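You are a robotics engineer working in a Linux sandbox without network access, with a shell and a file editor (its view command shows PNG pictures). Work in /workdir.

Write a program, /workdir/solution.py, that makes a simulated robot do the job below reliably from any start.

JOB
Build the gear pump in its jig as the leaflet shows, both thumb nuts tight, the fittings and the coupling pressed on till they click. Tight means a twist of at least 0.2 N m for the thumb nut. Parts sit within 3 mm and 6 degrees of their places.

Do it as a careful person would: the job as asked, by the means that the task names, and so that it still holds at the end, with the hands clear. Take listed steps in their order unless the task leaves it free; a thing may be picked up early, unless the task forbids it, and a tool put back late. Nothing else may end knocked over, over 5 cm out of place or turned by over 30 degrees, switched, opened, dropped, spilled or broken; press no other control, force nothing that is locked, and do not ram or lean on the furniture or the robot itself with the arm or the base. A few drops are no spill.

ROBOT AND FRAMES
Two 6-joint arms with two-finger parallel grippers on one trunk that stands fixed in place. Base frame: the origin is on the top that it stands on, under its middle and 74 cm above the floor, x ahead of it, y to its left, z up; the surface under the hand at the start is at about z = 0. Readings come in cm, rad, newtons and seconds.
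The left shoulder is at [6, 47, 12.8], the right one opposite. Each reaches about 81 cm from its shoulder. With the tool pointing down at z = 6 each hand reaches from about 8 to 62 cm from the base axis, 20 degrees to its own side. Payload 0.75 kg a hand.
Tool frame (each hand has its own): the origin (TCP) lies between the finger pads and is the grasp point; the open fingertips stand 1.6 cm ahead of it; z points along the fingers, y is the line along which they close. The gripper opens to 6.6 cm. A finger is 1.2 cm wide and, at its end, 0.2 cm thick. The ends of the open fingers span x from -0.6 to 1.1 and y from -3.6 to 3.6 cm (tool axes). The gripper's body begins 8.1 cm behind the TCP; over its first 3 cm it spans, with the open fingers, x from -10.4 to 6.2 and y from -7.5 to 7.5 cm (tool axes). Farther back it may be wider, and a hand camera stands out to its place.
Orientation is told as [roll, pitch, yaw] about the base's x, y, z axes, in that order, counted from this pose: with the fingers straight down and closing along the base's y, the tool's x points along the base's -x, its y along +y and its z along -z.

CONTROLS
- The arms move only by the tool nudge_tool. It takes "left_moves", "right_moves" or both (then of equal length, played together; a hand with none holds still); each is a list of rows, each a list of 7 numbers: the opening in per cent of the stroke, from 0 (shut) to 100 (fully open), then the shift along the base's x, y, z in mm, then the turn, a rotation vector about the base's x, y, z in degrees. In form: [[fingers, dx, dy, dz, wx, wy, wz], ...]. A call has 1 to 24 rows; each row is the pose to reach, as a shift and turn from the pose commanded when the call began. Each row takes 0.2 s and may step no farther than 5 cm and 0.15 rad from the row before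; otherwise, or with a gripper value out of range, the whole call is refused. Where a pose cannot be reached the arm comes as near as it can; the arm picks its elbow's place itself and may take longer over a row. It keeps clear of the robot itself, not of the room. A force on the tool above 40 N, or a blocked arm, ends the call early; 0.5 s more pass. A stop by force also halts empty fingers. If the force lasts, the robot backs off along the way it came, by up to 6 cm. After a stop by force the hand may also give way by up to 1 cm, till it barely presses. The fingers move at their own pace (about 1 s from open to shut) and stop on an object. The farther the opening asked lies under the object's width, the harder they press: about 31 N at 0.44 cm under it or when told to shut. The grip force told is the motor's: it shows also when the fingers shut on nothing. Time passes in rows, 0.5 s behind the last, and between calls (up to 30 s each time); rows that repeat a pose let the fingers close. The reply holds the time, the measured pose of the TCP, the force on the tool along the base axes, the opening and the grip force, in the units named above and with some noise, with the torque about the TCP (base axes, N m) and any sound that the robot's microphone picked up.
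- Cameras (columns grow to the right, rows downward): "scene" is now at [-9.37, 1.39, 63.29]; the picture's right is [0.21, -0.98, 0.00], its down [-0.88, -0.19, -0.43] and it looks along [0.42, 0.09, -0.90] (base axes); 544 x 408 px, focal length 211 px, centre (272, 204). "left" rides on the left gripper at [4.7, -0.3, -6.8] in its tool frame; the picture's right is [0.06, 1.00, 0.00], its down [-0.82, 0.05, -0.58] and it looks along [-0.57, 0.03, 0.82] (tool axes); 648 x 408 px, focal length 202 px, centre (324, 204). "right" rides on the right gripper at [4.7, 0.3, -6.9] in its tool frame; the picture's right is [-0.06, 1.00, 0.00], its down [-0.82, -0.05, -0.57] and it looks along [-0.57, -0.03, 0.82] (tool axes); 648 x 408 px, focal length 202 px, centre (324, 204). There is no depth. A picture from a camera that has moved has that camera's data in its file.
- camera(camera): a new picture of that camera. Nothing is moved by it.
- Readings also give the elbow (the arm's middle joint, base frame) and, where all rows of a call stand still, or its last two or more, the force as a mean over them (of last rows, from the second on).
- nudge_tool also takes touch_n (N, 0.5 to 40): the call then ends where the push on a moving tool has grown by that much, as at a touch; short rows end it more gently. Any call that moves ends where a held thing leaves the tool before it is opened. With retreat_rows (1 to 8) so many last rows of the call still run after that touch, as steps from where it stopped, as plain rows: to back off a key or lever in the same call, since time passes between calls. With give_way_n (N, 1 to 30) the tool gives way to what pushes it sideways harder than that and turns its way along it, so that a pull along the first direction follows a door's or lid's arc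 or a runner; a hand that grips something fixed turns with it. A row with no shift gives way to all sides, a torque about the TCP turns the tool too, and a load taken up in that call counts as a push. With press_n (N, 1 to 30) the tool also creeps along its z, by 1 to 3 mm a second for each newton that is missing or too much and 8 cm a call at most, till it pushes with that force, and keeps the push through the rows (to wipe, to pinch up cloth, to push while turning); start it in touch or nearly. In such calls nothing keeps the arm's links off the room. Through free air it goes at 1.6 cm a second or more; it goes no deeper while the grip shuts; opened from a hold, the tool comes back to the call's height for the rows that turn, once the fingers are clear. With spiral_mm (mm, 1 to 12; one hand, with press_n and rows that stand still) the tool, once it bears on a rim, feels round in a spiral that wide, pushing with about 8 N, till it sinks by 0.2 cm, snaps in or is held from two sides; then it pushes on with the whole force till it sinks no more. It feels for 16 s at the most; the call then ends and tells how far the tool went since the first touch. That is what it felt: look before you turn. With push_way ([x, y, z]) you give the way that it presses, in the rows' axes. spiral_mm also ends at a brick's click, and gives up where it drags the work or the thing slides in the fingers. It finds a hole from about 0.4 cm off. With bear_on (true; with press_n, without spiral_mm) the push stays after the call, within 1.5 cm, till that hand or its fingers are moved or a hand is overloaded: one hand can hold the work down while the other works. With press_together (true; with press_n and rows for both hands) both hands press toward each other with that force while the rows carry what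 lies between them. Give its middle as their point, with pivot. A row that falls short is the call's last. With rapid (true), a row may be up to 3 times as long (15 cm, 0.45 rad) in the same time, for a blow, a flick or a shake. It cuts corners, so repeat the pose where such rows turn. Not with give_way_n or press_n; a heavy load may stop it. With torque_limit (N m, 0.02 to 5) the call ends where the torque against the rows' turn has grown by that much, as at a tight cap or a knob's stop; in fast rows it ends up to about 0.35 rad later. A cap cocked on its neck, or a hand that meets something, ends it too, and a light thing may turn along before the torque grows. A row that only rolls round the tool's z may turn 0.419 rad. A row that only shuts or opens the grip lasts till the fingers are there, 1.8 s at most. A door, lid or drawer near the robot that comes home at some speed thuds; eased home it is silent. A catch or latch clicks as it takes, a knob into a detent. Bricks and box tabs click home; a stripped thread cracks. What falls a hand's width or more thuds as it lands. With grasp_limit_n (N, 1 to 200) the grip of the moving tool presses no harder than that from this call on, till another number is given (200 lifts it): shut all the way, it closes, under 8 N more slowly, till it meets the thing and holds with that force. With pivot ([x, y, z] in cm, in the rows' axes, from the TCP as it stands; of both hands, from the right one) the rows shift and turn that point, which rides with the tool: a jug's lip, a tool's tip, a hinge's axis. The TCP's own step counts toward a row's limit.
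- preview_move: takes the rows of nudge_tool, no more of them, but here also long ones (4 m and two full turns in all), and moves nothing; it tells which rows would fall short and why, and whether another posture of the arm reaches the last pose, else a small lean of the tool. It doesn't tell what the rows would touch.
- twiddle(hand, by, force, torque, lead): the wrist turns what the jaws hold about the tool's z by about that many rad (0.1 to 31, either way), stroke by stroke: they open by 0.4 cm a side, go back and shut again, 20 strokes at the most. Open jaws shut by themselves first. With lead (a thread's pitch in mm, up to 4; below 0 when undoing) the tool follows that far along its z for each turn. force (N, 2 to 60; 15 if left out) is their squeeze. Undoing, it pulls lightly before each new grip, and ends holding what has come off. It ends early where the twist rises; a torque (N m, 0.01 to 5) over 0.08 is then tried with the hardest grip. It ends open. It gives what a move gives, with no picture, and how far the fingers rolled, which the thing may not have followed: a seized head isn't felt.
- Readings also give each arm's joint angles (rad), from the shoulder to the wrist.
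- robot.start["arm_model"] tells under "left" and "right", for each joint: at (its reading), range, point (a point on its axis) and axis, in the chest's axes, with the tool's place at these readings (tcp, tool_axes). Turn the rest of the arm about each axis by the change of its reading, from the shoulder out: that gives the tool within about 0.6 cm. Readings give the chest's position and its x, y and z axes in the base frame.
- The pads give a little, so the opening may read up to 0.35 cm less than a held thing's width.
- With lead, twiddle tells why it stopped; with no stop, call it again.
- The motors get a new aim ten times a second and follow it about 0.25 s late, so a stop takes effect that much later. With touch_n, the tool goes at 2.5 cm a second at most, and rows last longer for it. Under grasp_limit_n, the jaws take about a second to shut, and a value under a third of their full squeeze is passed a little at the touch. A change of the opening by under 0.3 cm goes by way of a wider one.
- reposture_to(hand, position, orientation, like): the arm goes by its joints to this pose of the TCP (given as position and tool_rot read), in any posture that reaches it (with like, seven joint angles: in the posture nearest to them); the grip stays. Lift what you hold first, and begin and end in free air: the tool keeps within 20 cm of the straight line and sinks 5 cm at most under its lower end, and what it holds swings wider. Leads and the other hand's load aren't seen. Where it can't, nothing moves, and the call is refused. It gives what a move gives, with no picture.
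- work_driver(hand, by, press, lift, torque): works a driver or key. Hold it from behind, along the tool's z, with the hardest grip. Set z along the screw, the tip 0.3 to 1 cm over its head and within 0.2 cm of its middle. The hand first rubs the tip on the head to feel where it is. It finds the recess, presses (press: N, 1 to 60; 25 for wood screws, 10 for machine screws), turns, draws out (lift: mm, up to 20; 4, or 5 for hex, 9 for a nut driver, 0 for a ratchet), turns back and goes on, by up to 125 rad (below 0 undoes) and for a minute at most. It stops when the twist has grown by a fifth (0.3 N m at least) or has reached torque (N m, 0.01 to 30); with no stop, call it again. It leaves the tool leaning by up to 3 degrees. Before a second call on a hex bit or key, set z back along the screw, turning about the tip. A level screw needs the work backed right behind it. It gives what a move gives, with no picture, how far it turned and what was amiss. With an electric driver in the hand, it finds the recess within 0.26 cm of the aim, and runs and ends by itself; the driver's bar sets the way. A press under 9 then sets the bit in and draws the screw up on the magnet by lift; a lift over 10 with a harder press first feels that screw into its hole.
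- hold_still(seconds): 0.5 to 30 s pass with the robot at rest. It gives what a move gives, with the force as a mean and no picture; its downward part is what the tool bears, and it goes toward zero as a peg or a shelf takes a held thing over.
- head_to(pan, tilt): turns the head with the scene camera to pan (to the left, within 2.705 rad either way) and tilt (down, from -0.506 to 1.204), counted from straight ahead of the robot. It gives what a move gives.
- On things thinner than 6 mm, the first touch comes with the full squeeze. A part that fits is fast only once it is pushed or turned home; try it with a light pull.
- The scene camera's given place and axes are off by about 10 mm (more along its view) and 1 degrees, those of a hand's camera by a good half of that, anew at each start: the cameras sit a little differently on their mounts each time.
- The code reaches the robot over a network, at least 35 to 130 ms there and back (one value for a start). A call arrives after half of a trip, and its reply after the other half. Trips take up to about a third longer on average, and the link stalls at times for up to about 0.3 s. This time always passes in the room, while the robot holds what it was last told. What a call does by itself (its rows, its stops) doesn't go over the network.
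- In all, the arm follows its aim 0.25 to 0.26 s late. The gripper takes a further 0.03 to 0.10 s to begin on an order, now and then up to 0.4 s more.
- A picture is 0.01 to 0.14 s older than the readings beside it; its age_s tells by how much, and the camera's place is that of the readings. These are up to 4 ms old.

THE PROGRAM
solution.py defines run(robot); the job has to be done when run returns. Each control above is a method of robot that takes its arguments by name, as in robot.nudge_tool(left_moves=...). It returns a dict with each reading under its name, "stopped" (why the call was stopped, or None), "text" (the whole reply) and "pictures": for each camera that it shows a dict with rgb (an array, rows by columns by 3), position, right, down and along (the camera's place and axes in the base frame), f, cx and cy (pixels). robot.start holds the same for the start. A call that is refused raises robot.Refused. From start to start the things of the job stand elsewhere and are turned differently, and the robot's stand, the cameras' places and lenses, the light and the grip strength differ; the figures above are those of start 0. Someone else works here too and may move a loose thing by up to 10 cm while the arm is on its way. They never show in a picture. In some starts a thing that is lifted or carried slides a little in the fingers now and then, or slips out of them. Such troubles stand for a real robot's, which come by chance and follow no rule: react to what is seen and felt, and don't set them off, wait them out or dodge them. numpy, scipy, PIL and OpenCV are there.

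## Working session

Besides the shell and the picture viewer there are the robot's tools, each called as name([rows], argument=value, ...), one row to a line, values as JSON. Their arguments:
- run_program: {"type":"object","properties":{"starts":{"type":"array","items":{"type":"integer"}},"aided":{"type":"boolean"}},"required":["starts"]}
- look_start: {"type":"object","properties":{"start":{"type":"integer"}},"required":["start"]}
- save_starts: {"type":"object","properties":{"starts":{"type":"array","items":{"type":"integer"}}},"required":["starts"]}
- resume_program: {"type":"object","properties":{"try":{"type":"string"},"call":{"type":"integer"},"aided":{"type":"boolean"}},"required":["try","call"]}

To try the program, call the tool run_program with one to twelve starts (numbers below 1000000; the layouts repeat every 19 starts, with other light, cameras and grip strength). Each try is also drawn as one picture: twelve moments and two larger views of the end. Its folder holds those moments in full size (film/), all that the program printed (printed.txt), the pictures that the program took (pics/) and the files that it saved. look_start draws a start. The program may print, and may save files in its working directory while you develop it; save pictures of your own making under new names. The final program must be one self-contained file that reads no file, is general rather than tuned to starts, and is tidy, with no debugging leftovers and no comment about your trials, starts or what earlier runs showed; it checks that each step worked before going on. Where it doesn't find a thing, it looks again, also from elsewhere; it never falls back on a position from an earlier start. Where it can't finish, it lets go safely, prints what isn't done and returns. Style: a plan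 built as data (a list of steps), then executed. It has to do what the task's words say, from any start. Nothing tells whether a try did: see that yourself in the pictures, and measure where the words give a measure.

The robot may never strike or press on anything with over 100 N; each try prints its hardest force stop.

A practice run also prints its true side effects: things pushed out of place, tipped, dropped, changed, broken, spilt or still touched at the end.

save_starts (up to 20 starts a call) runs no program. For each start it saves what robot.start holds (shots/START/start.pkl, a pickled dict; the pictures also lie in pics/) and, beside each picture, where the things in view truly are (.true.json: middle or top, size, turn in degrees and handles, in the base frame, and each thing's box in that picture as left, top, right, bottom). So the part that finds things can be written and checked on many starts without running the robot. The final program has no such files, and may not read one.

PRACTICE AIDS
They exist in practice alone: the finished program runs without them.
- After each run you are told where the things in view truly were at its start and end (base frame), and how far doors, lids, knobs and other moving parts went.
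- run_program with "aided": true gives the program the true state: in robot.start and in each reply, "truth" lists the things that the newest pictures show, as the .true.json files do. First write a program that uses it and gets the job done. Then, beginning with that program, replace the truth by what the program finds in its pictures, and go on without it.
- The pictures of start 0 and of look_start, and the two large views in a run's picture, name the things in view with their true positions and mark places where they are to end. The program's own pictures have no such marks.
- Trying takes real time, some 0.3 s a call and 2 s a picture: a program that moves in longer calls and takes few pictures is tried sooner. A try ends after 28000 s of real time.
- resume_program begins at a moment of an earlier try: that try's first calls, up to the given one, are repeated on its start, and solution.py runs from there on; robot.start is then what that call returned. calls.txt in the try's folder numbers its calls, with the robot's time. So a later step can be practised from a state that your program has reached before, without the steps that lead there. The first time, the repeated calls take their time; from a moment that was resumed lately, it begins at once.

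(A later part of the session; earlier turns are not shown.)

```bash
cd /workdir; cat dev/harness.py; cat dev/surv.py; ls runs | tail -30; ls runs/029_start57
```

```text
"""Development harness: logging, checkpoints, overlays."""
import sys,os,pickle,time,traceback,resource; sys.path.insert(0,'/workdir/dev')
os.environ.setdefault('OPENBLAS_NUM_THREADS','1')
import pump, rig
from pump import *
from rig import say
cv2.setNumThreads(1)
PINCH=np.array([0.3,0,1.55])
MM=np.array([10,10,10,57.3,57.3,57.3])
def f(v): return '['+' '.join('%.1f'%x for x in np.ravel(v))+']'
KINDS={'idler axle':AXLE,'dowel':DOWEL,'drive gear':DRIVE_GEAR,'idler gear':IDLER_GEAR,'gear housing':HOUSING,'pump cover':COVER,'small washer':WASHER,'flanged bush':BUSH,'thumb nut':NUT,'inlet fitting':INLET,'outlet fitting':OUTLET,'drive coupling':COUPLING,'shaft block':SHAFT_BLOCK,'fitting block':FITTING_BLOCK,'ribbed rest':REST}
NAME={id(k.shape):k.name for k in KINDS.values()}
class S: robot=None; nfit=0; draw=True; b=None; quiet=0; views=None; seen={}
def overlay(v,shape,T,label,others=(),pad=10):
    S.nfit+=1
    pts=shape.outline(origin(inv(T)@v.camera))[0]; w=carry(T,pts); px=v.project(w); ok=v.sees(w,others)
    ins=v.inside(px)
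    if not ins.any() or not S.draw: return
    lo,hi=px[ins].min(0),px[ins].max(0); u=np.round((lo+hi)/2); r=int(max(hi-lo)*.6)+pad
    im=cv2.resize(cv2.getRectSubPix(v.rgb[:,:,::-1].copy(),(2*r,2*r),tuple(u+.5)),(380,380),interpolation=cv2.INTER_CUBIC)
    for q,o in zip(px,ok): cv2.circle(im,tuple(np.round(((q-u-.5+r)*190/r-.5)).astype(int).tolist()),1 if o else 0,(0,255,0) if o else (0,0,255),-1)
    im=im[::-1,::-1].copy(); cv2.putText(im,f'{S.nfit} '+label,(4,16),0,0.55,(0,255,255),1); os.makedirs('fits',exist_ok=True); cv2.imwrite('fits/%03d.jpg'%S.nfit,im,[1,92])
def wrap(cls,name,after,before=None):
    g=getattr(cls,name)
    def w(*a,**k):
        if before: before(*a,**k)
        r=g(*a,**k); after(r,*a,**k); return r
    setattr(cls,name,w)
def base_true():
    if not hasattr(S,'base'):
        ts=[t for t in [*getattr(S.robot,'seen',{}).values(),*rig.all_truth(rig.start_no()).values()] if t['name']=='pump base']
        if not ts: return origin(S.b.jig)
        S.base=np.array(ts[0]['centre'])
    return S.base
def vs(kind,T):
    """Believed against true."""
    c=carry(T,kind.middle[None])[0]+(base_true()-origin(S.b.jig))*[1,1,0]
    ts=[t for t in getattr(S.robot,'now',[]) if KINDS.get(t['name']) is kind]
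    if not ts: return 'true ?'
    t=min(ts,key=lambda t:norm(c-t['centre']))
    return f"err {f(10*(c-t['centre']))} tilt {57.3*tilt(T):.0f}/{t['tilt']}"
def install(robot):
    S.robot=robot
    wrap(Bench,'__init__',lambda r,b,*a: setattr(S,'b',b))
    def onfit(r,views,shape,expected,cov,start=None,reaches=None,others=()):
        if sys._getframe(2).f_code.co_name=='recognise': return
        n=NAME.get(id(shape),'jig' if shape.solids else 'fingers')
        overlay(views[-1],shape,r.pose,f'{n} {r.support:.2f}',others)
        say(f'  #{S.nfit} c{robot.n} fit {n} {f(gap(expected,r.pose)*MM)} sup {r.support:.2f} n{r.count}')
    def onrec(r,views,kind,expected,cov,others=()):
        S.fits=S.fits[-5:]+[r]
        if S.quiet: return
        overlay(views[-1],kind.shape,r.pose,f'{kind.name} {r.merit:.2f}',others)
        who=sys._getframe(2); who=(who.f_back if who.f_code.co_name=='<genexpr>' else who); who=(who.f_back if who.f_code.co_name=='best_of' else who).f_code.co_name
        say(f'  #{S.nfit} c{robot.n} {who} {kind.name} {f(gap(expected,r.pose)*MM)} n{r.count} merit {r.merit:.2f} {vs(kind,r.pose)}')
    wrap(pump,'fit',onfit); wrap(pump,'recognise',onrec)
    wrap(Finder,'close_ups',lambda r,*a: setattr(S,'views',r))
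    def pregauge(b,arm,*a): S.quiet=1; S.before=(arm.load.pose.copy(),arm.load.doubt.copy()); S.looks=[]; S.fits=[]
    def ongauge(r,b,arm,joints,play=.35):
        S.quiet=0; t=arm.load; v=S.looks[-1][0]
        overlay(v,t.kind.shape,t.pose,f'{t.kind.name} gauge {r}')
        say(f'  #{S.nfit} c{robot.n} GAUGE {t.kind.name} {"SLID" if r else "firm"} {f(gap(S.before[0],t.pose)*MM)} merits {" ".join("%.2f"%x.merit for x in S.fits[-3:])} before {vs(t.kind,arm.tool@S.before[0])} after {vs(t.kind,arm.tool@t.pose)}')
        os.makedirs('gauge',exist_ok=True)
        open(f'gauge/{robot.n}.pk','wb').write(pickled(dict(n=robot.n,k=t.kind,before=S.before,after=t.pose,mount=arm.mount,opening=arm.opening,play=play,jig=b.jig,down=-arm.tool_at(joints)[2,:3],
            looks=[(dict(rgb=v.rgb,f=v.focal,cx=v.centre[0]+.5,cy=v.centre[1]+.5),T,tr) for v,T,tr in S.looks])))
    S.looks=[]; S.fits=[]
    wrap(Handler,'gauge',ongauge,pregauge)
    wrap(Arm,'look',lambda v,a: S.looks.append((v,a.tool,getattr(robot,'now',[]))) or S.looks.__delitem__(slice(0,-3)))
    def prestock(b,*a): S.quiet=1
    def onstock(r,b,chart,kind):
        S.quiet=0; say(f'  c{robot.n} stands {kind.name} {f(origin(r.pose))} merit {r.merit:.2f} {vs(kind,r.pose) if r.merit else ""}')
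    wrap(Finder,'standing',onstock,prestock)
    def oninspect(r,b,kind,place,span,likely):
        S.quiet=0
        for v in S.views: overlay(v,kind.shape,r.pose,f'{kind.name} {r.merit:.2f}',b.obstacles(),30)
        say(f'  #{S.nfit} c{robot.n} INSPECT {kind.name} at {f(place)} -> {f(origin(r.pose))} merit {r.merit:.2f} sup {r.support:.2f} n{r.count} {vs(kind,r.pose)} cpu {time.process_time():.0f}')
    def preinspect(b,*a):
        S.quiet=1; S.last=pickled((b,a))
    wrap(Finder,'inspect',oninspect,preinspect)
    def onups(r,b,*a):
        os.makedirs('insp',exist_ok=True)
        open(f'insp/{robot.n}.pk','wb').write(pickled((S.last,[(dict(rgb=v.rgb,f=v.focal,cx=v.centre[0]+.5,cy=v.centre[1]+.5),v.camera,v.blockers) for v in r],getattr(robot,'now',[]))))
    wrap(Finder,'close_ups',onups)
    wrap(Arm,'settle',lambda r,a,*x,**k: say(f'  c{robot.n} settle {f(r*MM)}'))
    wrap(Arm,'line',lambda r,a,goal,*x,**k: (not r) and say(f'  c{robot.n} line {f(gap(goal@pose(PINCH),a.tool@pose(PINCH))*MM)} z {origin(a.tool@pose(PINCH))[2]:.2f} F {f(a.reply[a.side+"_wrist_force"])} w {a.opening} CUT'))
    wrap(Arm,'set_opening',lambda r,a,w,**k: w==0 and say(f'  c{robot.n} shut -> {a.opening} {a.reply[a.side+"_finger_force"]}N'))
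    wrap(Builder,'accept',lambda r,b,thing,step: b.offset(thing,step)[0]<1.5 and (say('  accept',r,'%.2f %.2f'%b.offset(thing,step)),tell(b,thing.kind)))
    wrap(Builder,'screw_on',lambda r,b,arm: say('  SCREWED',r,'%.1f'%b.turned,arm.heard))
    def ontight(r,b,arm): say('  TIGHTEN',r,' '.join('%.3f:%.2f'%x for x in S.tw)); S.tw=None
    S.tw=None
    wrap(Builder,'tighten',ontight,lambda b,arm: setattr(S,'tw',[(arm.joints[5],arm.reply[arm.side+'_ft_torque'][2])]))
    wrap(Arm,'shove',lambda r,a,c: S.tw and S.tw.append((a.joints[5],a.reply[a.side+'_ft_torque'][2])))
    wrap(Builder,'press_home',lambda r,b,arm: say('  PRESSED',r,arm.heard,f(arm.reply[arm.side+'_wrist_force'])))
    def ontake(r,a,reply):
        extra={k:v for k,v in reply.items() if not k.startswith(('left_','right_','chest','head','right joints','left joints')) and not k.startswith('stopped in') and k not in('t','text','pictures','truth','arm_model','stops so far') and v}
        if extra: say(f'  c{robot.n} !',str(extra)[:170])
    wrap(Arm,'take',ontake)
    def onhold(h,b,thing,*a,**k):
        if sys._getframe(2).f_code.co_name in('grasp','attempt'): say('  hold',thing.kind.name,f(origin(h.start)),'->',f(origin(h.goal)),h.arm and h.arm.side,round(float(h.strain),1),'leans',round(float(180-57.3*tilt(h.take))),round(float(180-57.3*tilt(h.put))),'yaws',round(float(57.3*heading(h.take))),round(float(57.3*heading(h.put))))
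    wrap(Handler,'best_hold',onhold); wrap(Handler,'next_hold',onhold)
    wrap(Arm,'lower',lambda r,a,goal,p,*x,**k: say(f'  c{robot.n} lower {f(gap(goal@pose(p),a.tool@pose(p))*MM)} z {origin(a.tool@pose(p))[2]:.2f} F {f(a.reply[a.side+"_wrist_force"])} w {a.opening}'))

    wrap(Builder,'carry_out',lambda *a: None,lambda b,step: save(b,f'{PLAN.index(step) if step in PLAN else "?"} {step.kind.name}'))
    def onrecover(b,step,trouble):
        S.quiet=0; say(f'TROUBLE c{robot.n}',trouble); save(b,'recover')
        if not isinstance(trouble,Trouble): say(''.join(traceback.format_exception(trouble)))
    wrap(Builder,'recover',lambda *a: None,onrecover)
    wrap(Builder,'stand_down',lambda r,b: (robot.camera(camera='scene'),save(b,'end'),say('rss',resource.getrusage(0).ru_maxrss//1000)))
    for name in('survey','carry_out'):
        def guard(g):
            def w(*a):
                try: return g(*a)
                except Exception: say('FATAL',traceback.format_exc()); raise
            return w
        setattr(Builder,name,guard(getattr(Builder,name)))
class Saver(pickle.Pickler):
    def persistent_id(s,o):
        if o is S.robot: return 'robot'
        if o is ROUGH: return 'rough'
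        if isinstance(o,Kind): return 'k:'+o.name
class Loader(pickle.Unpickler):
    def persistent_load(s,i): return S.robot if i=='robot' else ROUGH if i=='rough' else next(k for k in [*KINDS.values(),LEAFLET,CARTON,STAND] if 'k:'+k.name==i)
def pickled(o):
    import io; s=io.BytesIO(); Saver(s).dump(o); return s.getvalue()
def unpickled(d):
    import io; return Loader(io.BytesIO(d)).load()
def save(b,tag):
    os.makedirs('ck',exist_ok=True); Saver(open(f'ck/{S.robot.n}.pk','wb')).dump((b,tag)); say(f'== c{S.robot.n} {tag} t {max(a.reply["t"] for a in b.arms):.0f} cpu {time.process_time():.0f} {time.strftime("%H:%M")}')
def restore(path): return Loader(open(path,'rb')).load()
def tell(b,kind):
    base=base_true()
    for t in getattr(S.robot,'now',[]):
        if KINDS.get(t['name']) is kind and norm(np.array(t['centre'][:2])-base[:2])<8: say('  TRUTH',t['name'],f(np.array(t['centre'][:2])-base[:2]),'z',t['foot_top_z'],'yaw',t['yaw'],'tilt',t['tilt'])
def inject(robot,drops):
    """Let the part go on the way: drops maps a step's number to the number of the call after the grasp."""
    S.count=None; S.step=None
    wrap(Builder,'carry_out',lambda *a: None,lambda b,step: setattr(S,'step',PLAN.index(step)))
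    wrap(Handler,'grasp',lambda r,b,*a: setattr(S,'count',drops.pop(S.step,None)))
    nudge=robot.nudge_tool
    def nudge_tool(**kw):
        if S.count is not None:
            S.count-=1
            if S.count<0:
                S.count=None; key=[k for k in kw if k.endswith('moves')][0]; arm=S.b.arms[key[0]=='r']
                if arm.load:
                    rows=kw[key]; k=int(np.random.default_rng(robot.n).integers(len(rows))); g=min(100,100*(arm.load.kind.width+.8)/6.6)
                    rows=rows[:k]+[[g,*r[1:]] for r in (rows[k:]+rows[-1:]*2)[:3]]
                    r=nudge(**{key:rows}); say(f'INJECTED c{robot.n} drop of',arm.load.kind.name,'at',r[arm.side+'_position'])
                    return dict(nudge(**{key:[[0.,0,0,0,0,0,0]]}),stopped='slip')
        return nudge(**kw)
    robot.nudge_tool=nudge_tool
def main(robot,drops=None):
    robot=rig.Proxy(robot); install(robot)
    if drops: inject(robot,drops)
    pump.run(robot)
"""Offline access to the recorded surveys."""
import sys,os,glob; sys.path.insert(0,'/workdir/dev')
from harness import *
RUNS=sorted(glob.glob('/workdir/runs/*/survey.pk'))
class Dummy:
    class Refused(Exception): pass
    n=0
S.robot=Dummy()
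def survey(k,looks=12):
    b,rec,n,(sp,sc),truth=unpickled(open(RUNS[k],'rb').read())
    arms={a.side:a for a in b.arms}; views=[]
    for side,q,op,p in rec[:n+looks]:
        a=arms[side]; T=a.tool_at(q); v=View(p,T@a.mount,[(fingers(op),T)]); v.joints=q; views.append(v)
    base=[t for t in truth if t['name']=='pump base'][0]['centre']; shift=(origin(b.jig)-base)*[1,1,0]
    for t in truth: t['at']=np.array(t['centre'])+shift
    b.furniture=[(MAST,pose())]+[(ARM_FOOT,pose(a.shoulder*[1,1,0])) for a in b.arms]
    return b,views,View(sp,sc),truth
def named(truth,name): return [t for t in truth if t['name']==name]
def draw(v,segs,scale=2,col=(0,255,0)):
    im=cv2.resize(v.rgb[:,:,::-1],None,fx=scale,fy=scale,interpolation=cv2.INTER_CUBIC)
    for P in segs:
        ok=carry(inv(v.camera),P)[:,2]>1
        for q in v.project(P[ok]): cv2.circle(im,tuple(np.round((q+.5)*scale-.5).astype(int).tolist()),1,col,-1)
    return im
def stocked(k):
    b,views,scene,truth=survey(k,0); b.letdowns=[]; K={x.name:x for x in STOCK}
    b.things=[Thing(K[n],T,ROUGH) for n,T in pickle.load(open(f'/workdir/tmp/stock/{k}.pk','rb'))]
    return b
027_start39
027_start40
027_start41
027_start42
027_start43
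027_start44
027_start45
027_start46
027_start47
028_start48
028_start49
028_start50
028_start51
028_start52
028_start53
028_start54
028_start55
028_start56
029_start57
029_start58
029_start59
029_start60
029_start61
029_start62
029_start63
029_start64
029_start65
029_start66
029_start67
029_start68
calls.txt
ck
dbg.txt
film
film.png
fits
gauge
insp
log.pk
pics
printed.txt
solution.py
```

```bash
cd /workdir; grep -n -E "TROUBLE|INSPECT|GAUGE|^==|hold|shut" runs/029_start57/dbg.txt | cut -c1-220 | head -70
```

```text
39:== c67 0 idler axle t 146 cpu 94 06:13
40:  hold idler axle [24.0 10.3 -0.4] -> [26.3 2.5 1.8] left 52.8 leans 7 7 yaws 135 121
43:  hold idler axle [23.8 10.5 0.4] -> [26.3 2.5 1.8] left 22.9 leans 15 15 yaws 135 121
47:  c76 shut -> 0.01 16.0N
48:TROUBLE c78 the idler axle was missed by the fingers
49:== c78 recover t 171 cpu 98 06:14
50:  #23 c85 INSPECT idler axle at [23.8 10.6 2.3] -> [19.2 8.0 0.3] merit 1.13 sup 0.64 n234 err [-1.2 0.5 0.8] tilt 53/54 cpu 112
51:  hold idler axle [19.2 8.0 0.3] -> [26.3 2.5 1.8] left 6.9 leans 31 22 yaws -3 91
53:  hold idler axle [19.2 8.0 0.3] -> [26.3 2.5 1.8] left 6.8 leans 30 22 yaws -3 91
57:TROUBLE c96 the idler axle was missed by the fingers
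58:== c96 recover t 229 cpu 114 06:15
59:  #28 c104 INSPECT idler axle at [20.7 7.8 1.5] -> [19.2 7.9 0.4] merit 1.13 sup 0.80 n234 err [-0.7 -0.6 1.0] tilt 54/54 cpu 127
60:  hold idler axle [19.2 7.9 0.4] -> [26.3 2.5 1.8] left 8.8 leans 32 22 yaws 0 -179
62:  hold idler axle [19.2 8.0 0.4] -> [26.3 2.5 1.8] left 8.5 leans 32 22 yaws 0 -179
66:TROUBLE c117 the idler axle was missed by the fingers
67:== c117 recover t 300 cpu 129 06:16
68:  #33 c124 INSPECT idler axle at [20.7 7.8 1.5] -> [19.2 7.9 0.4] merit 0.91 sup 0.74 n234 err [-0.9 -0.7 1.1] tilt 53/54 cpu 143
73:  #36 c148 INSPECT idler axle at [21.6 7.3 -0.6] -> [19.2 8.1 0.3] merit 0.95 sup 0.57 n234 err [-1.4 0.6 0.3] tilt 53/54 cpu 160
74:  hold idler axle [19.2 8.1 0.3] -> [26.3 2.5 1.8] right 12.7 leans 23 30 yaws -6 166
76:  hold idler axle [19.2 8.0 0.3] -> [26.3 2.5 1.8] right 12.6 leans 23 30 yaws -6 166
80:  c161 shut -> 0.84 19.8N
81:  #39 c169 GAUGE idler axle firm [-0.5 -0.0 0.4 -0.0 -0.5 -0.1] merits 0.83 0.84 0.86 before err [-0.7 -0.1 -0.2] tilt 1/1 after err [-0.7 -0.2 -0.7] tilt 1/1
93:== c186 1 dowel t 525 cpu 176 06:21
94:  hold dowel [9.2 24.3 0.4] -> [27.8 8.0 1.8] left 0.2 leans 0 0 yaws 106 136
96:  hold dowel [9.2 24.3 0.4] -> [27.8 8.0 1.8] left 0.2 leans 0 0 yaws 106 136
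100:  c196 shut -> 0.69 20.0N
101:  #47 c203 GAUGE dowel firm [-0.7 0.2 0.5 -0.2 -1.3 0.0] merits 0.43 0.40 0.43 before err [-1.3 0.5 -1.3] tilt 0/1 after err [-1.0 0.4 -1.8] tilt 1/1
113:== c221 2 dowel t 598 cpu 180 06:22
114:  hold dowel [11.1 27.8 0.4] -> [27.9 0.2 1.8] left 1.1 leans 0 0 yaws 106 -149
116:  hold dowel [11.2 28.1 0.4] -> [27.9 0.2 1.8] left 1.1 leans 0 0 yaws 106 -149
120:  c230 shut -> 0.68 20.4N
121:  #55 c237 GAUGE dowel firm [-0.9 0.3 0.6 -0.4 -1.2 0.0] merits 0.54 0.54 0.55 before err [0.1 1.1 -1.3] tilt 0/1 after err [0.5 1.5 -1.9] tilt 1/1
133:== c250 3 drive gear t 659 cpu 183 06:24
134:  hold drive gear [36.5 4.5 0.1] -> [26.3 5.6 1.9] left 0.0 leans 0 0 yaws 117 121
138:  hold drive gear [36.4 4.6 0.0] -> [26.3 5.6 1.9] left 0.0 leans 0 0 yaws 118 121
142:  c261 shut -> 0.95 20.8N
143:  #65 c268 GAUGE drive gear firm [-0.3 0.5 0.7 -0.5 -0.6 0.3] merits 0.48 0.49 0.49 before err [-0.9 -0.2 -0.0] tilt 0/0 after err [-0.8 -0.0 -0.7] tilt 1/0
155:== c284 4 idler gear t 729 cpu 187 06:25
156:  hold idler gear [2.2 -13.5 -0.0] -> [26.3 2.5 3.0] right 2.0 leans 0 0 yaws -141 -89
160:  hold idler gear [2.2 -13.4 -0.2] -> [26.3 2.5 3.0] right 2.0 leans 0 0 yaws -141 -89
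164:  c293 shut -> 3.29 19.9N
165:  #75 c300 GAUGE idler gear firm [-0.6 0.0 0.1 0.1 -0.6 0.0] merits 0.66 0.65 0.66 before err [-0.2 -0.3 -0.4] tilt 0/0 after err [-0.2 0.2 -0.5] tilt 0/0
181:== c325 5 housing t 812 cpu 191 06:27
182:  hold housing [23.4 28.3 0.0] -> [26.3 4.1 3.0] left 1.7 leans 0 0 yaws 121 91
185:  hold housing [23.4 28.4 0.0] -> [26.3 4.1 3.0] left 1.7 leans 0 0 yaws 120 91
189:  c334 shut -> 5.37 19.9N
190:  #86 c341 GAUGE housing firm [0.1 0.1 -0.2 0.1 -0.1 -0.2] merits 0.74 0.74 0.74 before err [-0.8 0.4 -0.3] tilt 0/0 after err [-0.8 0.5 -0.1] tilt 0/0
204:== c367 6 cover t 897 cpu 195 06:30
205:  hold cover [39.1 26.1 -0.0] -> [26.3 4.1 4.5] left 2.6 leans 0 0 yaws -66 91
208:  hold cover [39.3 26.2 0.2] -> [26.3 4.1 4.5] left 2.6 leans 0 0 yaws -66 91
212:  c377 shut -> 5.41 20.3N
213:  #95 c385 GAUGE cover firm [-1.2 0.0 0.2 2.0 -0.1 0.2] merits 0.86 0.86 0.84 before err [-1.4 2.3 0.1] tilt 0/1 after err [-1.1 1.0 -0.0] tilt 2/1
227:== c410 7 washer t 990 cpu 199 06:33
228:  hold washer [13.0 -2.7 1.1] -> [26.2 9.5 5.7] left 5.4 leans 0 0 yaws 155 121
230:  hold washer [13.0 -2.5 0.9] -> [26.2 9.5 5.7] left 5.8 leans 0 0 yaws 150 121
234:  c418 shut -> 1.88 20.8N
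235:  #103 c425 GAUGE washer firm [0.1 0.0 -0.0 -0.1 -0.1 0.0] merits 0.68 0.68 0.68 before err [-0.6 0.4 -1.9] tilt 0/0 after err [-0.7 0.6 -1.9] tilt 0/0
247:== c440 8 washer t 1050 cpu 203 06:35
248:  hold washer [10.9 -7.4 1.2] -> [26.3 -1.3 5.7] left 5.3 leans 0 0 yaws 162 121
250:  hold washer [10.9 -7.2 1.0] -> [26.3 -1.3 5.7] left 6.0 leans 0 0 yaws 153 121
254:  c448 shut -> 1.91 20.2N
255:  #111 c455 GAUGE washer firm [0.3 0.1 0.1 0.1 -0.5 0.0] merits 0.58 0.59 0.57 before err [-0.4 -0.1 -1.3] tilt 0/1 after err [-0.5 0.2 -1.3] tilt 0/1
268:== c470 9 bush t 1111 cpu 207 06:37
269:  hold bush [35.5 -23.5 0.0] -> [26.3 5.6 4.7] right 3.6 leans 0 0 yaws -150 91
271:  hold bush [35.5 -23.5 -0.2] -> [26.3 5.6 4.7] right 3.6 leans 0 0 yaws -151 91
275:  c480 shut -> 2.07 20.0N
276:  #119 c487 GAUGE bush firm [-0.9 0.0 0.2 -0.1 0.4 -0.2] merits 0.70 0.69 0.68 before err [-0.3 -0.7 0.0] tilt 0/0 after err [-0.2 -1.7 -0.1] tilt 1/0
284:  #122 c521 GAUGE bush firm [-0.2 0.0 0.2 0.0 0.0 -0.3] merits 0.67 0.68 0.68 before err [-0.8 -1.5 -0.5] tilt 0/1 after err [-0.8 -1.7 -0.8] tilt 0/1
298:== c547 10 thumb nut t 1272 cpu 214 06:44
299:  hold thumb nut [35.4 -8.5 0.0] -> [16.0 2.0 0.0] right 0.0 leans 0 0 yaws -135 -105
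```

```bash
cd /workdir; grep -n -E "TROUBLE|INSPECT|GAUGE|^==" runs/029_start61/dbg.txt | cut -c1-220 | head -90; tail -3 runs/029_start58/calls.txt; tail -5 runs/029_start58/dbg.txt; cat runs/029_start58/printed.txt | tail
```

```text
39:== c63 0 idler axle t 131 cpu 92 06:13
47:  #20 c80 GAUGE idler axle firm [-1.2 -0.1 0.1 0.1 -1.0 -0.0] merits 0.56 0.56 0.55 before err [-1.3 -1.1 -0.9] tilt 0/1 after err [-0.9 -0.4 -0.9] tilt 1/1
59:== c97 1 dowel t 199 cpu 95 06:14
67:  #28 c112 GAUGE dowel firm [-1.3 -0.0 0.8 -0.1 -1.1 -0.1] merits 0.54 0.52 0.53 before err [-0.6 -0.9 -1.6] tilt 0/0 after err [0.0 -1.6 -2.5] tilt 1/0
79:== c126 2 dowel t 262 cpu 98 06:16
87:  #36 c146 GAUGE dowel firm [-1.0 0.0 0.0 -0.2 -0.9 -0.1] merits 0.45 0.42 0.46 before err [-1.0 -1.1 -0.8] tilt 0/0 after err [-0.4 -0.8 -0.9] tilt 1/0
100:== c163 3 drive gear t 347 cpu 101 06:18
110:  #46 c181 GAUGE drive gear firm [-0.3 -0.1 0.5 0.1 -0.2 0.1] merits 0.47 0.47 0.47 before err [-0.9 -0.7 -0.1] tilt 0/0 after err [-0.8 -0.6 -0.6] tilt 0/0
122:== c199 4 idler gear t 417 cpu 105 06:19
132:  #56 c214 GAUGE idler gear firm [-0.5 -0.1 0.3 0.2 -1.0 -0.3] merits 0.60 0.60 0.59 before err [-0.2 -0.7 -0.4] tilt 0/0 after err [-0.2 -0.3 -0.8] tilt 1/0
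148:== c231 5 housing t 484 cpu 109 06:21
157:  #67 c248 GAUGE housing firm [0.4 -0.0 -0.2 0.2 -0.1 -0.1] merits 0.81 0.81 0.78 before err [-0.4 -0.8 0.3] tilt 0/1 after err [-0.4 -1.1 0.6] tilt 0/1
171:== c279 6 cover t 587 cpu 113 06:24
180:  #76 c296 GAUGE cover firm [0.2 -0.0 -0.2 1.3 0.1 0.4] merits 0.82 0.83 0.83 before err [-0.8 -0.6 0.2] tilt 0/1 after err [-1.0 -0.7 0.5] tilt 1/1
194:== c321 7 washer t 687 cpu 117 06:27
202:  #84 c338 GAUGE washer firm [-0.6 -0.1 -0.2 -0.1 0.3 0.0] merits 0.67 0.68 0.68 before err [-1.1 -1.2 -1.2] tilt 1/1 after err [-1.7 -1.4 -1.0] tilt 2/1
208:  #87 c359 GAUGE washer firm [-0.1 -0.1 -0.2 0.1 0.0 -0.0] merits 0.61 0.61 0.61 before err [-1.6 -1.1 -1.1] tilt 1/1 after err [-1.7 -1.1 -0.9] tilt 1/1
215:  #90 c380 GAUGE washer SLID [0.0 0.1 -2.1 0.2 -7.1 1.0] merits 0.59 0.65 0.65 before err [-1.5 -0.6 -2.4] tilt 1/19 after err [-1.3 -0.6 -0.4] tilt 6/19
216:TROUBLE c380 the washer has slid too far in the fingers
217:== c380 recover t 815 cpu 125 06:32
218:  #91 c387 GAUGE washer firm [-0.2 0.0 0.1 0.1 -2.5 0.8] merits 0.68 0.67 0.68 before err [-0.7 -0.7 0.3] tilt 6/20 after err [-0.8 -0.8 0.2] tilt 9/20
219:  #92 c393 GAUGE washer firm [-0.8 -0.2 0.5 -0.0 -1.2 1.9] merits 0.74 0.73 0.74 before err [-1.1 -1.4 0.4] tilt 0/11 after err [-0.5 -0.9 -0.2] tilt 1/11
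229:  #95 c416 GAUGE washer firm [0.1 -0.0 -0.2 -0.4 1.4 0.0] merits 0.68 0.67 0.68 before err [-1.5 -1.6 -0.8] tilt 1/1 after err [-1.5 -1.6 -0.7] tilt 2/1
241:== c436 8 washer t 936 cpu 132 06:36
249:  #103 c456 GAUGE washer firm [-0.5 -0.1 -0.3 -0.0 -0.2 -0.0] merits 0.68 0.69 0.67 before err [-0.3 -0.9 -1.3] tilt 0/0 after err [0.2 -0.6 -1.0] tilt 0/0
255:  #106 c477 GAUGE washer firm [-0.2 -0.0 0.3 0.1 0.7 0.1] merits 0.65 0.67 0.66 before err [0.1 -0.7 -0.5] tilt 0/3 after err [0.2 -0.6 -0.7] tilt 1/3
268:== c494 9 bush t 1054 cpu 139 06:39
276:  #114 c509 GAUGE bush firm [-0.2 0.0 0.7 -0.4 1.7 1.1] merits 0.68 0.70 0.68 before err [-0.9 -1.0 -1.3] tilt 0/1 after err [-0.6 -0.5 -2.0] tilt 2/1
290:== c530 10 thumb nut t 1130 cpu 143 06:42
298:  #122 c546 GAUGE thumb nut firm [-0.1 0.1 -0.1 -0.1 -0.3 0.1] merits 0.75 0.75 0.77 before err [-1.0 -0.0 0.7] tilt 0/0 after err [-1.0 -0.0 0.8] tilt 0/0
308:  #125 c571 GAUGE thumb nut firm [0.8 -0.1 -0.6 0.2 2.4 0.0] merits 0.63 0.63 0.63 before err [-1.0 -1.5 0.8] tilt 0/1 after err [-1.1 -1.8 1.4] tilt 2/1
343:== c638 11 thumb nut t 1414 cpu 150 06:55
351:  #133 c655 GAUGE thumb nut firm [-0.7 -0.0 -0.4 -0.1 -1.8 -0.1] merits 0.69 0.70 0.70 before err [-1.4 -1.0 1.2] tilt 0/1 after err [-1.2 -0.8 1.5] tilt 2/1
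384:TROUBLE c707 the thumb nut is not seen in its seat
385:== c707 recover t 1604 cpu 154 07:05
386:  #141 c714 INSPECT thumb nut at [36.6 -11.1 7.4] -> [36.8 -11.2 6.0] merit 0.83 sup 0.63 n355 err [-0.7 -0.8 0.3] tilt 2/0 cpu 196
390:  #144 c735 INSPECT thumb nut at [36.9 -5.8 0.0] -> [36.9 -11.2 6.0] merit 0.94 sup 0.77 n370 err [-0.2 -0.2 0.3] tilt 0/0 cpu 268
391:  #147 c744 INSPECT thumb nut at [36.9 -12.8 0.0] -> [37.0 -11.2 6.0] merit 0.65 sup 0.76 n254 err [0.4 -0.4 0.3] tilt 3/0 cpu 322
392:  #150 c752 INSPECT thumb nut at [36.9 1.2 0.0] -> [35.9 -1.0 11.1] merit 0.25 sup 0.23 n259 err [-11.2 -0.9 28.0] tilt 155/0 cpu 374
402:  #154 c796 INSPECT thumb nut at [36.9 -5.8 0.0] -> [36.8 -11.3 6.0] merit 0.93 sup 0.77 n311 err [-0.9 -0.9 0.3] tilt 0/0 cpu 455
403:  #157 c803 INSPECT thumb nut at [36.9 -12.8 0.0] -> [36.8 -11.3 6.0] merit 0.83 sup 0.65 n354 err [-0.5 -1.1 0.4] tilt 2/0 cpu 527
404:  #160 c810 INSPECT thumb nut at [36.9 1.2 0.0] -> [37.0 -0.2 9.5] merit 0.35 sup 0.28 n226 err [0.5 0.9 11.1] tilt 176/0 cpu 594
414:  #164 c856 INSPECT thumb nut at [36.9 -5.8 0.0] -> [36.9 -11.3 6.0] merit 1.00 sup 0.77 n291 err [-0.3 -0.8 0.3] tilt 1/0 cpu 671
418:== c856 12 inlet fitting t 2266 cpu 671 07:26
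426:  #167 c871 GAUGE inlet fitting firm [-0.4 -0.1 0.4 0.2 -0.3 0.0] merits 0.64 0.63 0.63 before err [-0.6 -1.0 0.5] tilt 0/0 after err [-0.4 -0.8 0.1] tilt 0/0
440:== c891 13 outlet fitting t 2368 cpu 675 07:29
448:  #175 c906 GAUGE outlet fitting firm [0.1 0.1 0.2 -0.4 -0.0 0.0] merits 0.63 0.63 0.64 before err [-0.9 -0.9 0.0] tilt 0/1 after err [-1.0 -0.8 -0.2] tilt 1/1
462:== c928 14 coupling t 2444 cpu 679 07:32
470:  #183 c943 GAUGE coupling firm [0.2 -0.0 0.6 -0.2 1.2 -1.0] merits 0.75 0.75 0.77 before err [-1.0 -1.0 -0.4] tilt 0/0 after err [-1.0 -0.9 -1.0] tilt 1/0
484:== c966 end t 2526 cpu 683 07:36
  #14 c35 fit jig [0.6 1.6 0.2 0.2 0.0 -0.0] sup 1.00 n366
  #15 c37 fit jig [-0.1 0.7 0.7 0.0 0.2 0.0] sup 0.99 n357
  #16 c39 fit jig [-0.0 0.0 -0.2 0.1 -0.2 -0.1] sup 1.00 n338
  #17 c66 fit jig [-10.9 20.9 -7.7 0.4 -1.1 0.7] sup 0.99 n371
  c66 stands leaflet [51.5 -2.2 0.0] merit 1.25 true ?tail: cannot open 'runs/029_start58/calls.txt' for reading: No such file or directory
```

```bash
cd /workdir; sed -n 39,92p runs/029_start57/dbg.txt | cut -c1-200; echo; sed -n 343,418p runs/029_start61/dbg.txt | cut -c1-200
```

```text
== c67 0 idler axle t 146 cpu 94 06:13
  hold idler axle [24.0 10.3 -0.4] -> [26.3 2.5 1.8] left 52.8 leans 7 7 yaws 135 121
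  #18 c70 measure idler axle [-1.8 2.2 -0.0 -0.0 -0.0 -0.0] n57 merit 0.78 err [30.4 27.1 0.8] tilt 0/54
  #19 c70 measure idler axle [-2.6 2.9 -0.1 -0.0 -0.0 0.0] n67 merit 0.79 err [29.7 27.9 8.7] tilt 0/54
  hold idler axle [23.8 10.5 0.4] -> [26.3 2.5 1.8] left 22.9 leans 15 15 yaws 135 121
  #20 c73 measure idler axle [0.0 0.1 0.4 0.0 -0.0 0.0] n66 merit 0.47 err [29.7 27.9 9.1] tilt 0/54
  c74 settle [0.8 -0.1 -7.5 -0.3 -0.2 0.1]
  c75 lower [-0.4 0.1 0.4 0.2 -0.1 -0.1] z 3.15 F [2.0 -1.4 4.8] w 2.82
  c76 shut -> 0.01 16.0N
TROUBLE c78 the idler axle was missed by the fingers
== c78 recover t 171 cpu 98 06:14
  #23 c85 INSPECT idler axle at [23.8 10.6 2.3] -> [19.2 8.0 0.3] merit 1.13 sup 0.64 n234 err [-1.2 0.5 0.8] tilt 53/54 cpu 112
  hold idler axle [19.2 8.0 0.3] -> [26.3 2.5 1.8] left 6.9 leans 31 22 yaws -3 91
  #24 c87 measure idler axle [-0.1 0.1 -0.0 0.0 -0.4 -0.0] n78 merit 0.67 err [-1.4 0.5 0.9] tilt 53/54
  hold idler axle [19.2 8.0 0.3] -> [26.3 2.5 1.8] left 6.8 leans 30 22 yaws -3 91
  #25 c90 measure idler axle [0.1 -0.1 0.2 -0.0 -0.1 0.0] n78 merit 0.94 err [-1.4 0.4 1.1] tilt 52/54
  c92 settle [0.5 -0.7 -8.2 -0.2 0.4 -0.1]
  c94 lower [-0.2 0.0 8.1 0.2 -0.6 0.6] z 2.81 F [3.7 -3.2 13.3] w 2.93
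TROUBLE c96 the idler axle was missed by the fingers
== c96 recover t 229 cpu 114 06:15
  #28 c104 INSPECT idler axle at [20.7 7.8 1.5] -> [19.2 7.9 0.4] merit 1.13 sup 0.80 n234 err [-0.7 -0.6 1.0] tilt 54/54 cpu 127
  hold idler axle [19.2 7.9 0.4] -> [26.3 2.5 1.8] left 8.8 leans 32 22 yaws 0 -179
  #29 c107 measure idler axle [-0.3 1.1 0.3 -0.1 -0.2 -0.0] n78 merit 0.70 err [-1.1 0.5 1.3] tilt 54/54
  hold idler axle [19.2 8.0 0.4] -> [26.3 2.5 1.8] left 8.5 leans 32 22 yaws 0 -179
  #30 c110 measure idler axle [0.1 0.0 0.0 -0.0 -0.2 0.0] n78 merit 0.90 err [-1.0 0.6 1.4] tilt 54/54
  c113 settle [1.0 -0.4 -8.5 -0.0 0.3 -0.1]
  c115 lower [-0.9 0.1 7.8 0.1 -0.7 -0.0] z 2.80 F [-3.7 6.5 9.8] w 2.9
TROUBLE c117 the idler axle was missed by the fingers
== c117 recover t 300 cpu 129 06:16
  #33 c124 INSPECT idler axle at [20.7 7.8 1.5] -> [19.2 7.9 0.4] merit 0.91 sup 0.74 n234 err [-0.9 -0.7 1.1] tilt 53/54 cpu 143
  c140 stands inlet fitting [31.3 -1.3 0.7] merit 1.07 err [1.2 0.1 -1.1] tilt 0/0
  c140 stands outlet fitting [13.4 6.9 -0.1] merit 1.30 err [-0.5 -1.9 -1.0] tilt 0/0
  c140 stands washer [13.0 -2.7 1.1] merit 1.04 err [0.1 -1.7 -1.9] tilt 0/0
  c140 stands idler axle [21.6 7.3 -0.6] merit 0.74 err [8.3 -4.4 -1.3] tilt 0/54
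  #36 c148 INSPECT idler axle at [21.6 7.3 -0.6] -> [19.2 8.1 0.3] merit 0.95 sup 0.57 n234 err [-1.4 0.6 0.3] tilt 53/54 cpu 160
  hold idler axle [19.2 8.1 0.3] -> [26.3 2.5 1.8] right 12.7 leans 23 30 yaws -6 166
  #37 c152 measure idler axle [0.2 -1.0 -0.2 0.0 -0.1 -0.0] n78 merit 0.81 err [-1.2 -0.4 0.1] tilt 53/54
  hold idler axle [19.2 8.0 0.3] -> [26.3 2.5 1.8] right 12.6 leans 23 30 yaws -6 166
  #38 c155 measure idler axle [-0.0 -0.1 0.2 0.0 -0.0 -0.0] n78 merit 1.06 err [-1.3 -0.5 0.3] tilt 53/54
  c156 settle [0.4 -0.4 -7.6 -0.2 0.3 -0.2]
  c160 lower [-1.2 0.3 0.1 -0.3 -0.5 -0.1] z 1.93 F [-2.3 -2.1 4.9] w 2.79
  c161 shut -> 0.84 19.8N
  #39 c169 GAUGE idler axle firm [-0.5 -0.0 0.4 -0.0 -0.5 -0.1] merits 0.83 0.84 0.86 before err [-0.7 -0.1 -0.2] tilt 1/1 after err [-0.7 -0.2 -0.7] tilt 1/1
  #40 c172 fit jig [-0.4 -0.7 0.0 0.1 0.8 -0.1] sup 0.99 n173
  c173 lower [-0.6 -0.4 -1.6 -0.7 -0.6 0.4] z 3.34 F [-9.9 -15.0 -1.5] w 0.84
  #41 c174 fit jig [-0.1 -1.0 0.1 0.1 0.8 -0.1] sup 0.98 n171
  c177 settle [-1.5 1.0 -13.0 1.1 1.2 -0.3]
  c180 lower [0.2 1.4 -2.3 -0.2 -0.9 0.4] z 2.33 F [3.7 3.9 3.5] w 0.84
  c183 lower [-0.1 -0.2 0.8 -0.1 0.3 -0.1] z 1.73 F [-0.4 -1.9 4.7] w 0.84
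  #42 c186 fit jig [-0.2 -0.1 0.4 -0.3 0.7 0.0] sup 0.98 n196
  #43 c186 check idler axle [-0.5 -0.1 -0.3 0.1 -0.3 -0.0] n28 merit 1.15 err [-0.1 -1.3 0.2] tilt 0/0
  #44 c186 check idler axle [-0.4 -0.2 -0.4 0.2 -0.3 0.0] n27 merit 1.15 err [-0.1 -1.2 -1.1] tilt 0/0
  accept True 0.00 0.00
  TRUTH idler axle [0.0 -1.4] z [1.8, 5.6] yaw 93.0 tilt 0

== c638 11 thumb nut t 1414 cpu 150 06:55
  hold thumb nut [33.0 -21.5 0.0] -> [36.9 -11.2 6.7] right 0.1 leans 0 0 yaws -135 -135
  #131 c642 measure thumb nut [-0.1 -0.7 1.5 0.0 -0.0 0.0] n73 merit 1.56 err [-0.1 -1.3 1.7] tilt 0/0
  hold thumb nut [33.0 -21.5 0.2] -> [36.9 -11.2 6.7] right 0.1 leans 0 0 yaws -135 -135
  #132 c645 measure thumb nut [-0.3 -0.4 -0.3 0.1 -0.1 0.0] n109 merit 1.41 err [-0.4 -1.7 1.4] tilt 0/0
  c646 settle [-0.5 0.2 -7.6 -0.1 -0.1 0.3]
  c647 lower [0.5 -1.0 0.5 -0.2 0.3 0.1] z 2.00 F [0.6 1.4 5.3] w 4.46
  c648 shut -> 2.56 24.9N
  #133 c655 GAUGE thumb nut firm [-0.7 -0.0 -0.4 -0.1 -1.8 -0.1] merits 0.69 0.70 0.70 before err [-1.4 -1.0 1.2] tilt 0/1 after err [-1.2 -0.8 1.5] tilt 2/1
  #134 c658 fit jig [-0.9 -0.9 0.8 -0.4 0.1 -0.0] sup 0.63 n347
  c659 lower [0.5 0.6 -0.0 0.3 0.2 -0.1] z 7.31 F [0.8 1.9 3.8] w 2.56
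  #135 c660 fit jig [-1.1 -0.6 0.8 -0.6 -0.0 -0.1] sup 0.66 n325
  c662 settle [-0.3 0.2 -2.1 -0.4 -0.6 -0.3]
  c666 lower [0.7 -0.8 4.2 0.3 0.9 -0.4] z 6.81 F [-5.1 -5.9 1.7] w 2.56
  c669 lower [1.5 -0.4 -2.3 -2.5 2.4 0.0] z 8.28 F [1.3 1.9 2.7] w 3.73
  c670 settle [-0.0 -0.1 -2.4 -0.8 0.0 -0.2]
  c671 shut -> 2.61 24.9N
  c676 lower [-0.5 -0.3 -0.1 0.6 0.2 0.6] z 8.40 F [-1.7 -1.9 3.0] w 3.74
  c676 settle [0.5 0.3 0.1 -0.6 -0.2 -0.6]
  c677 shut -> 2.58 25.4N
  c681 lower [-0.5 0.4 -2.7 0.4 0.5 -0.0] z 8.05 F [1.0 2.2 3.6] w 3.72
  c681 settle [0.5 -0.4 2.7 -0.4 -0.5 0.0]
  c682 shut -> 2.56 25.1N
  c686 lower [-0.7 0.3 -2.7 0.3 0.5 -0.0] z 7.95 F [3.3 3.8 2.9] w 3.77
  c686 settle [0.7 -0.3 2.7 -0.3 -0.5 0.0]
  c687 shut -> 2.61 24.7N
  c691 lower [-1.0 -0.6 -3.6 0.2 0.9 -0.0] z 7.76 F [-0.4 0.4 1.1] w 3.79
  c692 settle [-0.7 0.3 3.9 -0.2 -0.4 -0.7]
  c693 shut -> 2.6 25.1N
  c697 lower [0.8 -0.3 -3.6 -0.1 0.4 -0.0] z 7.66 F [-0.3 -1.0 -0.5] w 3.77
  c697 settle [-0.8 0.3 3.6 0.1 -0.4 0.0]
  c698 shut -> 2.56 24.9N
  c699 ! {'stopped': 'stopped in row 24 (right hand): the torque grew by the amount asked; the commanded pose is now the measured one'}
  TIGHTEN True 0.529:-0.09 0.529:0.22 0.556:0.33 0.580:0.35 0.612:0.37 0.640:0.40
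  SCREWED True 30.6 
  #136 c707 fit jig [-1.6 -1.4 -0.7 0.5 2.2 -0.1] sup 0.63 n518
  #137 c707 check thumb nut [-2.8 0.9 2.0 -0.2 -0.5 0.0] n109 merit 1.34 err [-1.5 -1.1 0.7] tilt 2/0
  #138 c707 check thumb nut [-1.6 -0.3 1.6 0.1 0.2 0.0] n108 merit 1.35 err [-1.6 -1.1 1.6] tilt 2/0
  accept False 0.32 0.20
  TRUTH thumb nut [0.0 -5.4] z [6.0, 8.4] yaw -87.0 tilt 0
  TRUTH thumb nut [0.0 5.4] z [6.0, 8.4] yaw -87.0 tilt 0
TROUBLE c707 the thumb nut is not seen in its seat
== c707 recover t 1604 cpu 154 07:05
  #141 c714 INSPECT thumb nut at [36.6 -11.1 7.4] -> [36.8 -11.2 6.0] merit 0.83 sup 0.63 n355 err [-0.7 -0.8 0.3] tilt 2/0 cpu 196
  c727 stands ribbed rest [21.7 -12.1 -0.1] merit 1.39 err [-1.3 -1.2 -0.5] tilt 0/0
  c727 stands coupling [45.5 -12.0 0.0] merit 1.48 err [0.5 -0.0 0.4] tilt 0/0
  c727 stands thumb nut [0.0 0.0 0.0] merit 0.00 
  #144 c735 INSPECT thumb nut at [36.9 -5.8 0.0] -> [36.9 -11.2 6.0] merit 0.94 sup 0.77 n370 err [-0.2 -0.2 0.3] tilt 0/0 cpu 268
  #147 c744 INSPECT thumb nut at [36.9 -12.8 0.0] -> [37.0 -11.2 6.0] merit 0.65 sup 0.76 n254 err [0.4 -0.4 0.3] tilt 3/0 cpu 322
  #150 c752 INSPECT thumb nut at [36.9 1.2 0.0] -> [35.9 -1.0 11.1] merit 0.25 sup 0.23 n259 err [-11.2 -0.9 28.0] tilt 155/0 cpu 374
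  #151 c790 fit jig [-7.1 -1.0 -1.4 -0.1 0.5 0.0] sup 0.55 n367
  c790 stands leaflet [55.6 -7.0 0.1] merit 1.39 true ?
  c790 stands shaft block [14.2 5.1 -0.0] merit 1.55 true ?
  c790 stands fitting block [26.4 -28.4 -0.0] merit 1.56 err [0.4 -1.3 -0.1] tilt 0/0
  c790 stands ribbed rest [21.6 -12.1 -0.0] merit 1.32 err [-1.4 -0.8 -0.1] tilt 0/0
  c790 stands coupling [45.5 -12.1 0.1] merit 1.43 err [-0.2 -0.9 1.3] tilt 0/0
  c790 stands inlet fitting [49.0 -34.4 0.0] merit 1.11 err [1.0 -0.8 -0.2] tilt 0/0
  c790 stands outlet fitting [40.3 -27.5 0.1] merit 1.27 err [0.8 -1.3 0.7] tilt 0/0
  c790 stands thumb nut [0.0 0.0 0.0] merit 0.00 
  #154 c796 INSPECT thumb nut at [36.9 -5.8 0.0] -> [36.8 -11.3 6.0] merit 0.93 sup 0.77 n311 err [-0.9 -0.9 0.3] tilt 0/0 cpu 455
  #157 c803 INSPECT thumb nut at [36.9 -12.8 0.0] -> [36.8 -11.3 6.0] merit 0.83 sup 0.65 n354 err [-0.5 -1.1 0.4] tilt 2/0 cpu 527
  #160 c810 INSPECT thumb nut at [36.9 1.2 0.0] -> [37.0 -0.2 9.5] merit 0.35 sup 0.28 n226 err [0.5 0.9 11.1] tilt 176/0 cpu 594
  #161 c848 fit jig [-7.1 -1.0 -1.4 -0.1 0.5 0.0] sup 0.55 n367
  c848 stands leaflet [55.6 -7.0 0.1] merit 1.13 true ?
  c848 stands shaft block [14.2 5.2 0.0] merit 1.56 true ?
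  c848 stands fitting block [26.4 -28.4 -0.0] merit 1.57 err [0.5 -1.1 -0.2] tilt 0/0
  c848 stands ribbed rest [21.7 -12.1 -0.0] merit 1.31 err [-0.8 -1.0 -0.4] tilt 0/0
  c848 stands coupling [45.5 -11.9 0.0] merit 1.43 err [0.4 0.6 0.2] tilt 0/0
  c848 stands inlet fitting [49.0 -34.4 0.0] merit 1.22 err [1.5 -0.9 -0.1] tilt 0/0
  c848 stands outlet fitting [40.3 -27.5 0.1] merit 1.26 err [1.2 -0.6 0.1] tilt 0/0
  c848 stands thumb nut [0.0 0.0 0.0] merit 0.00 
  #164 c856 INSPECT thumb nut at [36.9 -5.8 0.0] -> [36.9 -11.3 6.0] merit 1.00 sup 0.77 n291 err [-0.3 -0.8 0.3] tilt 1/0 cpu 671
  accept True 0.00 0.00
  TRUTH thumb nut [0.0 -5.4] z [6.0, 8.4] yaw -87.0 tilt 0
  TRUTH thumb nut [0.0 5.4] z [6.0, 8.4] yaw -87.0 tilt 0
== c856 12 inlet fitting t 2266 cpu 671 07:26
```

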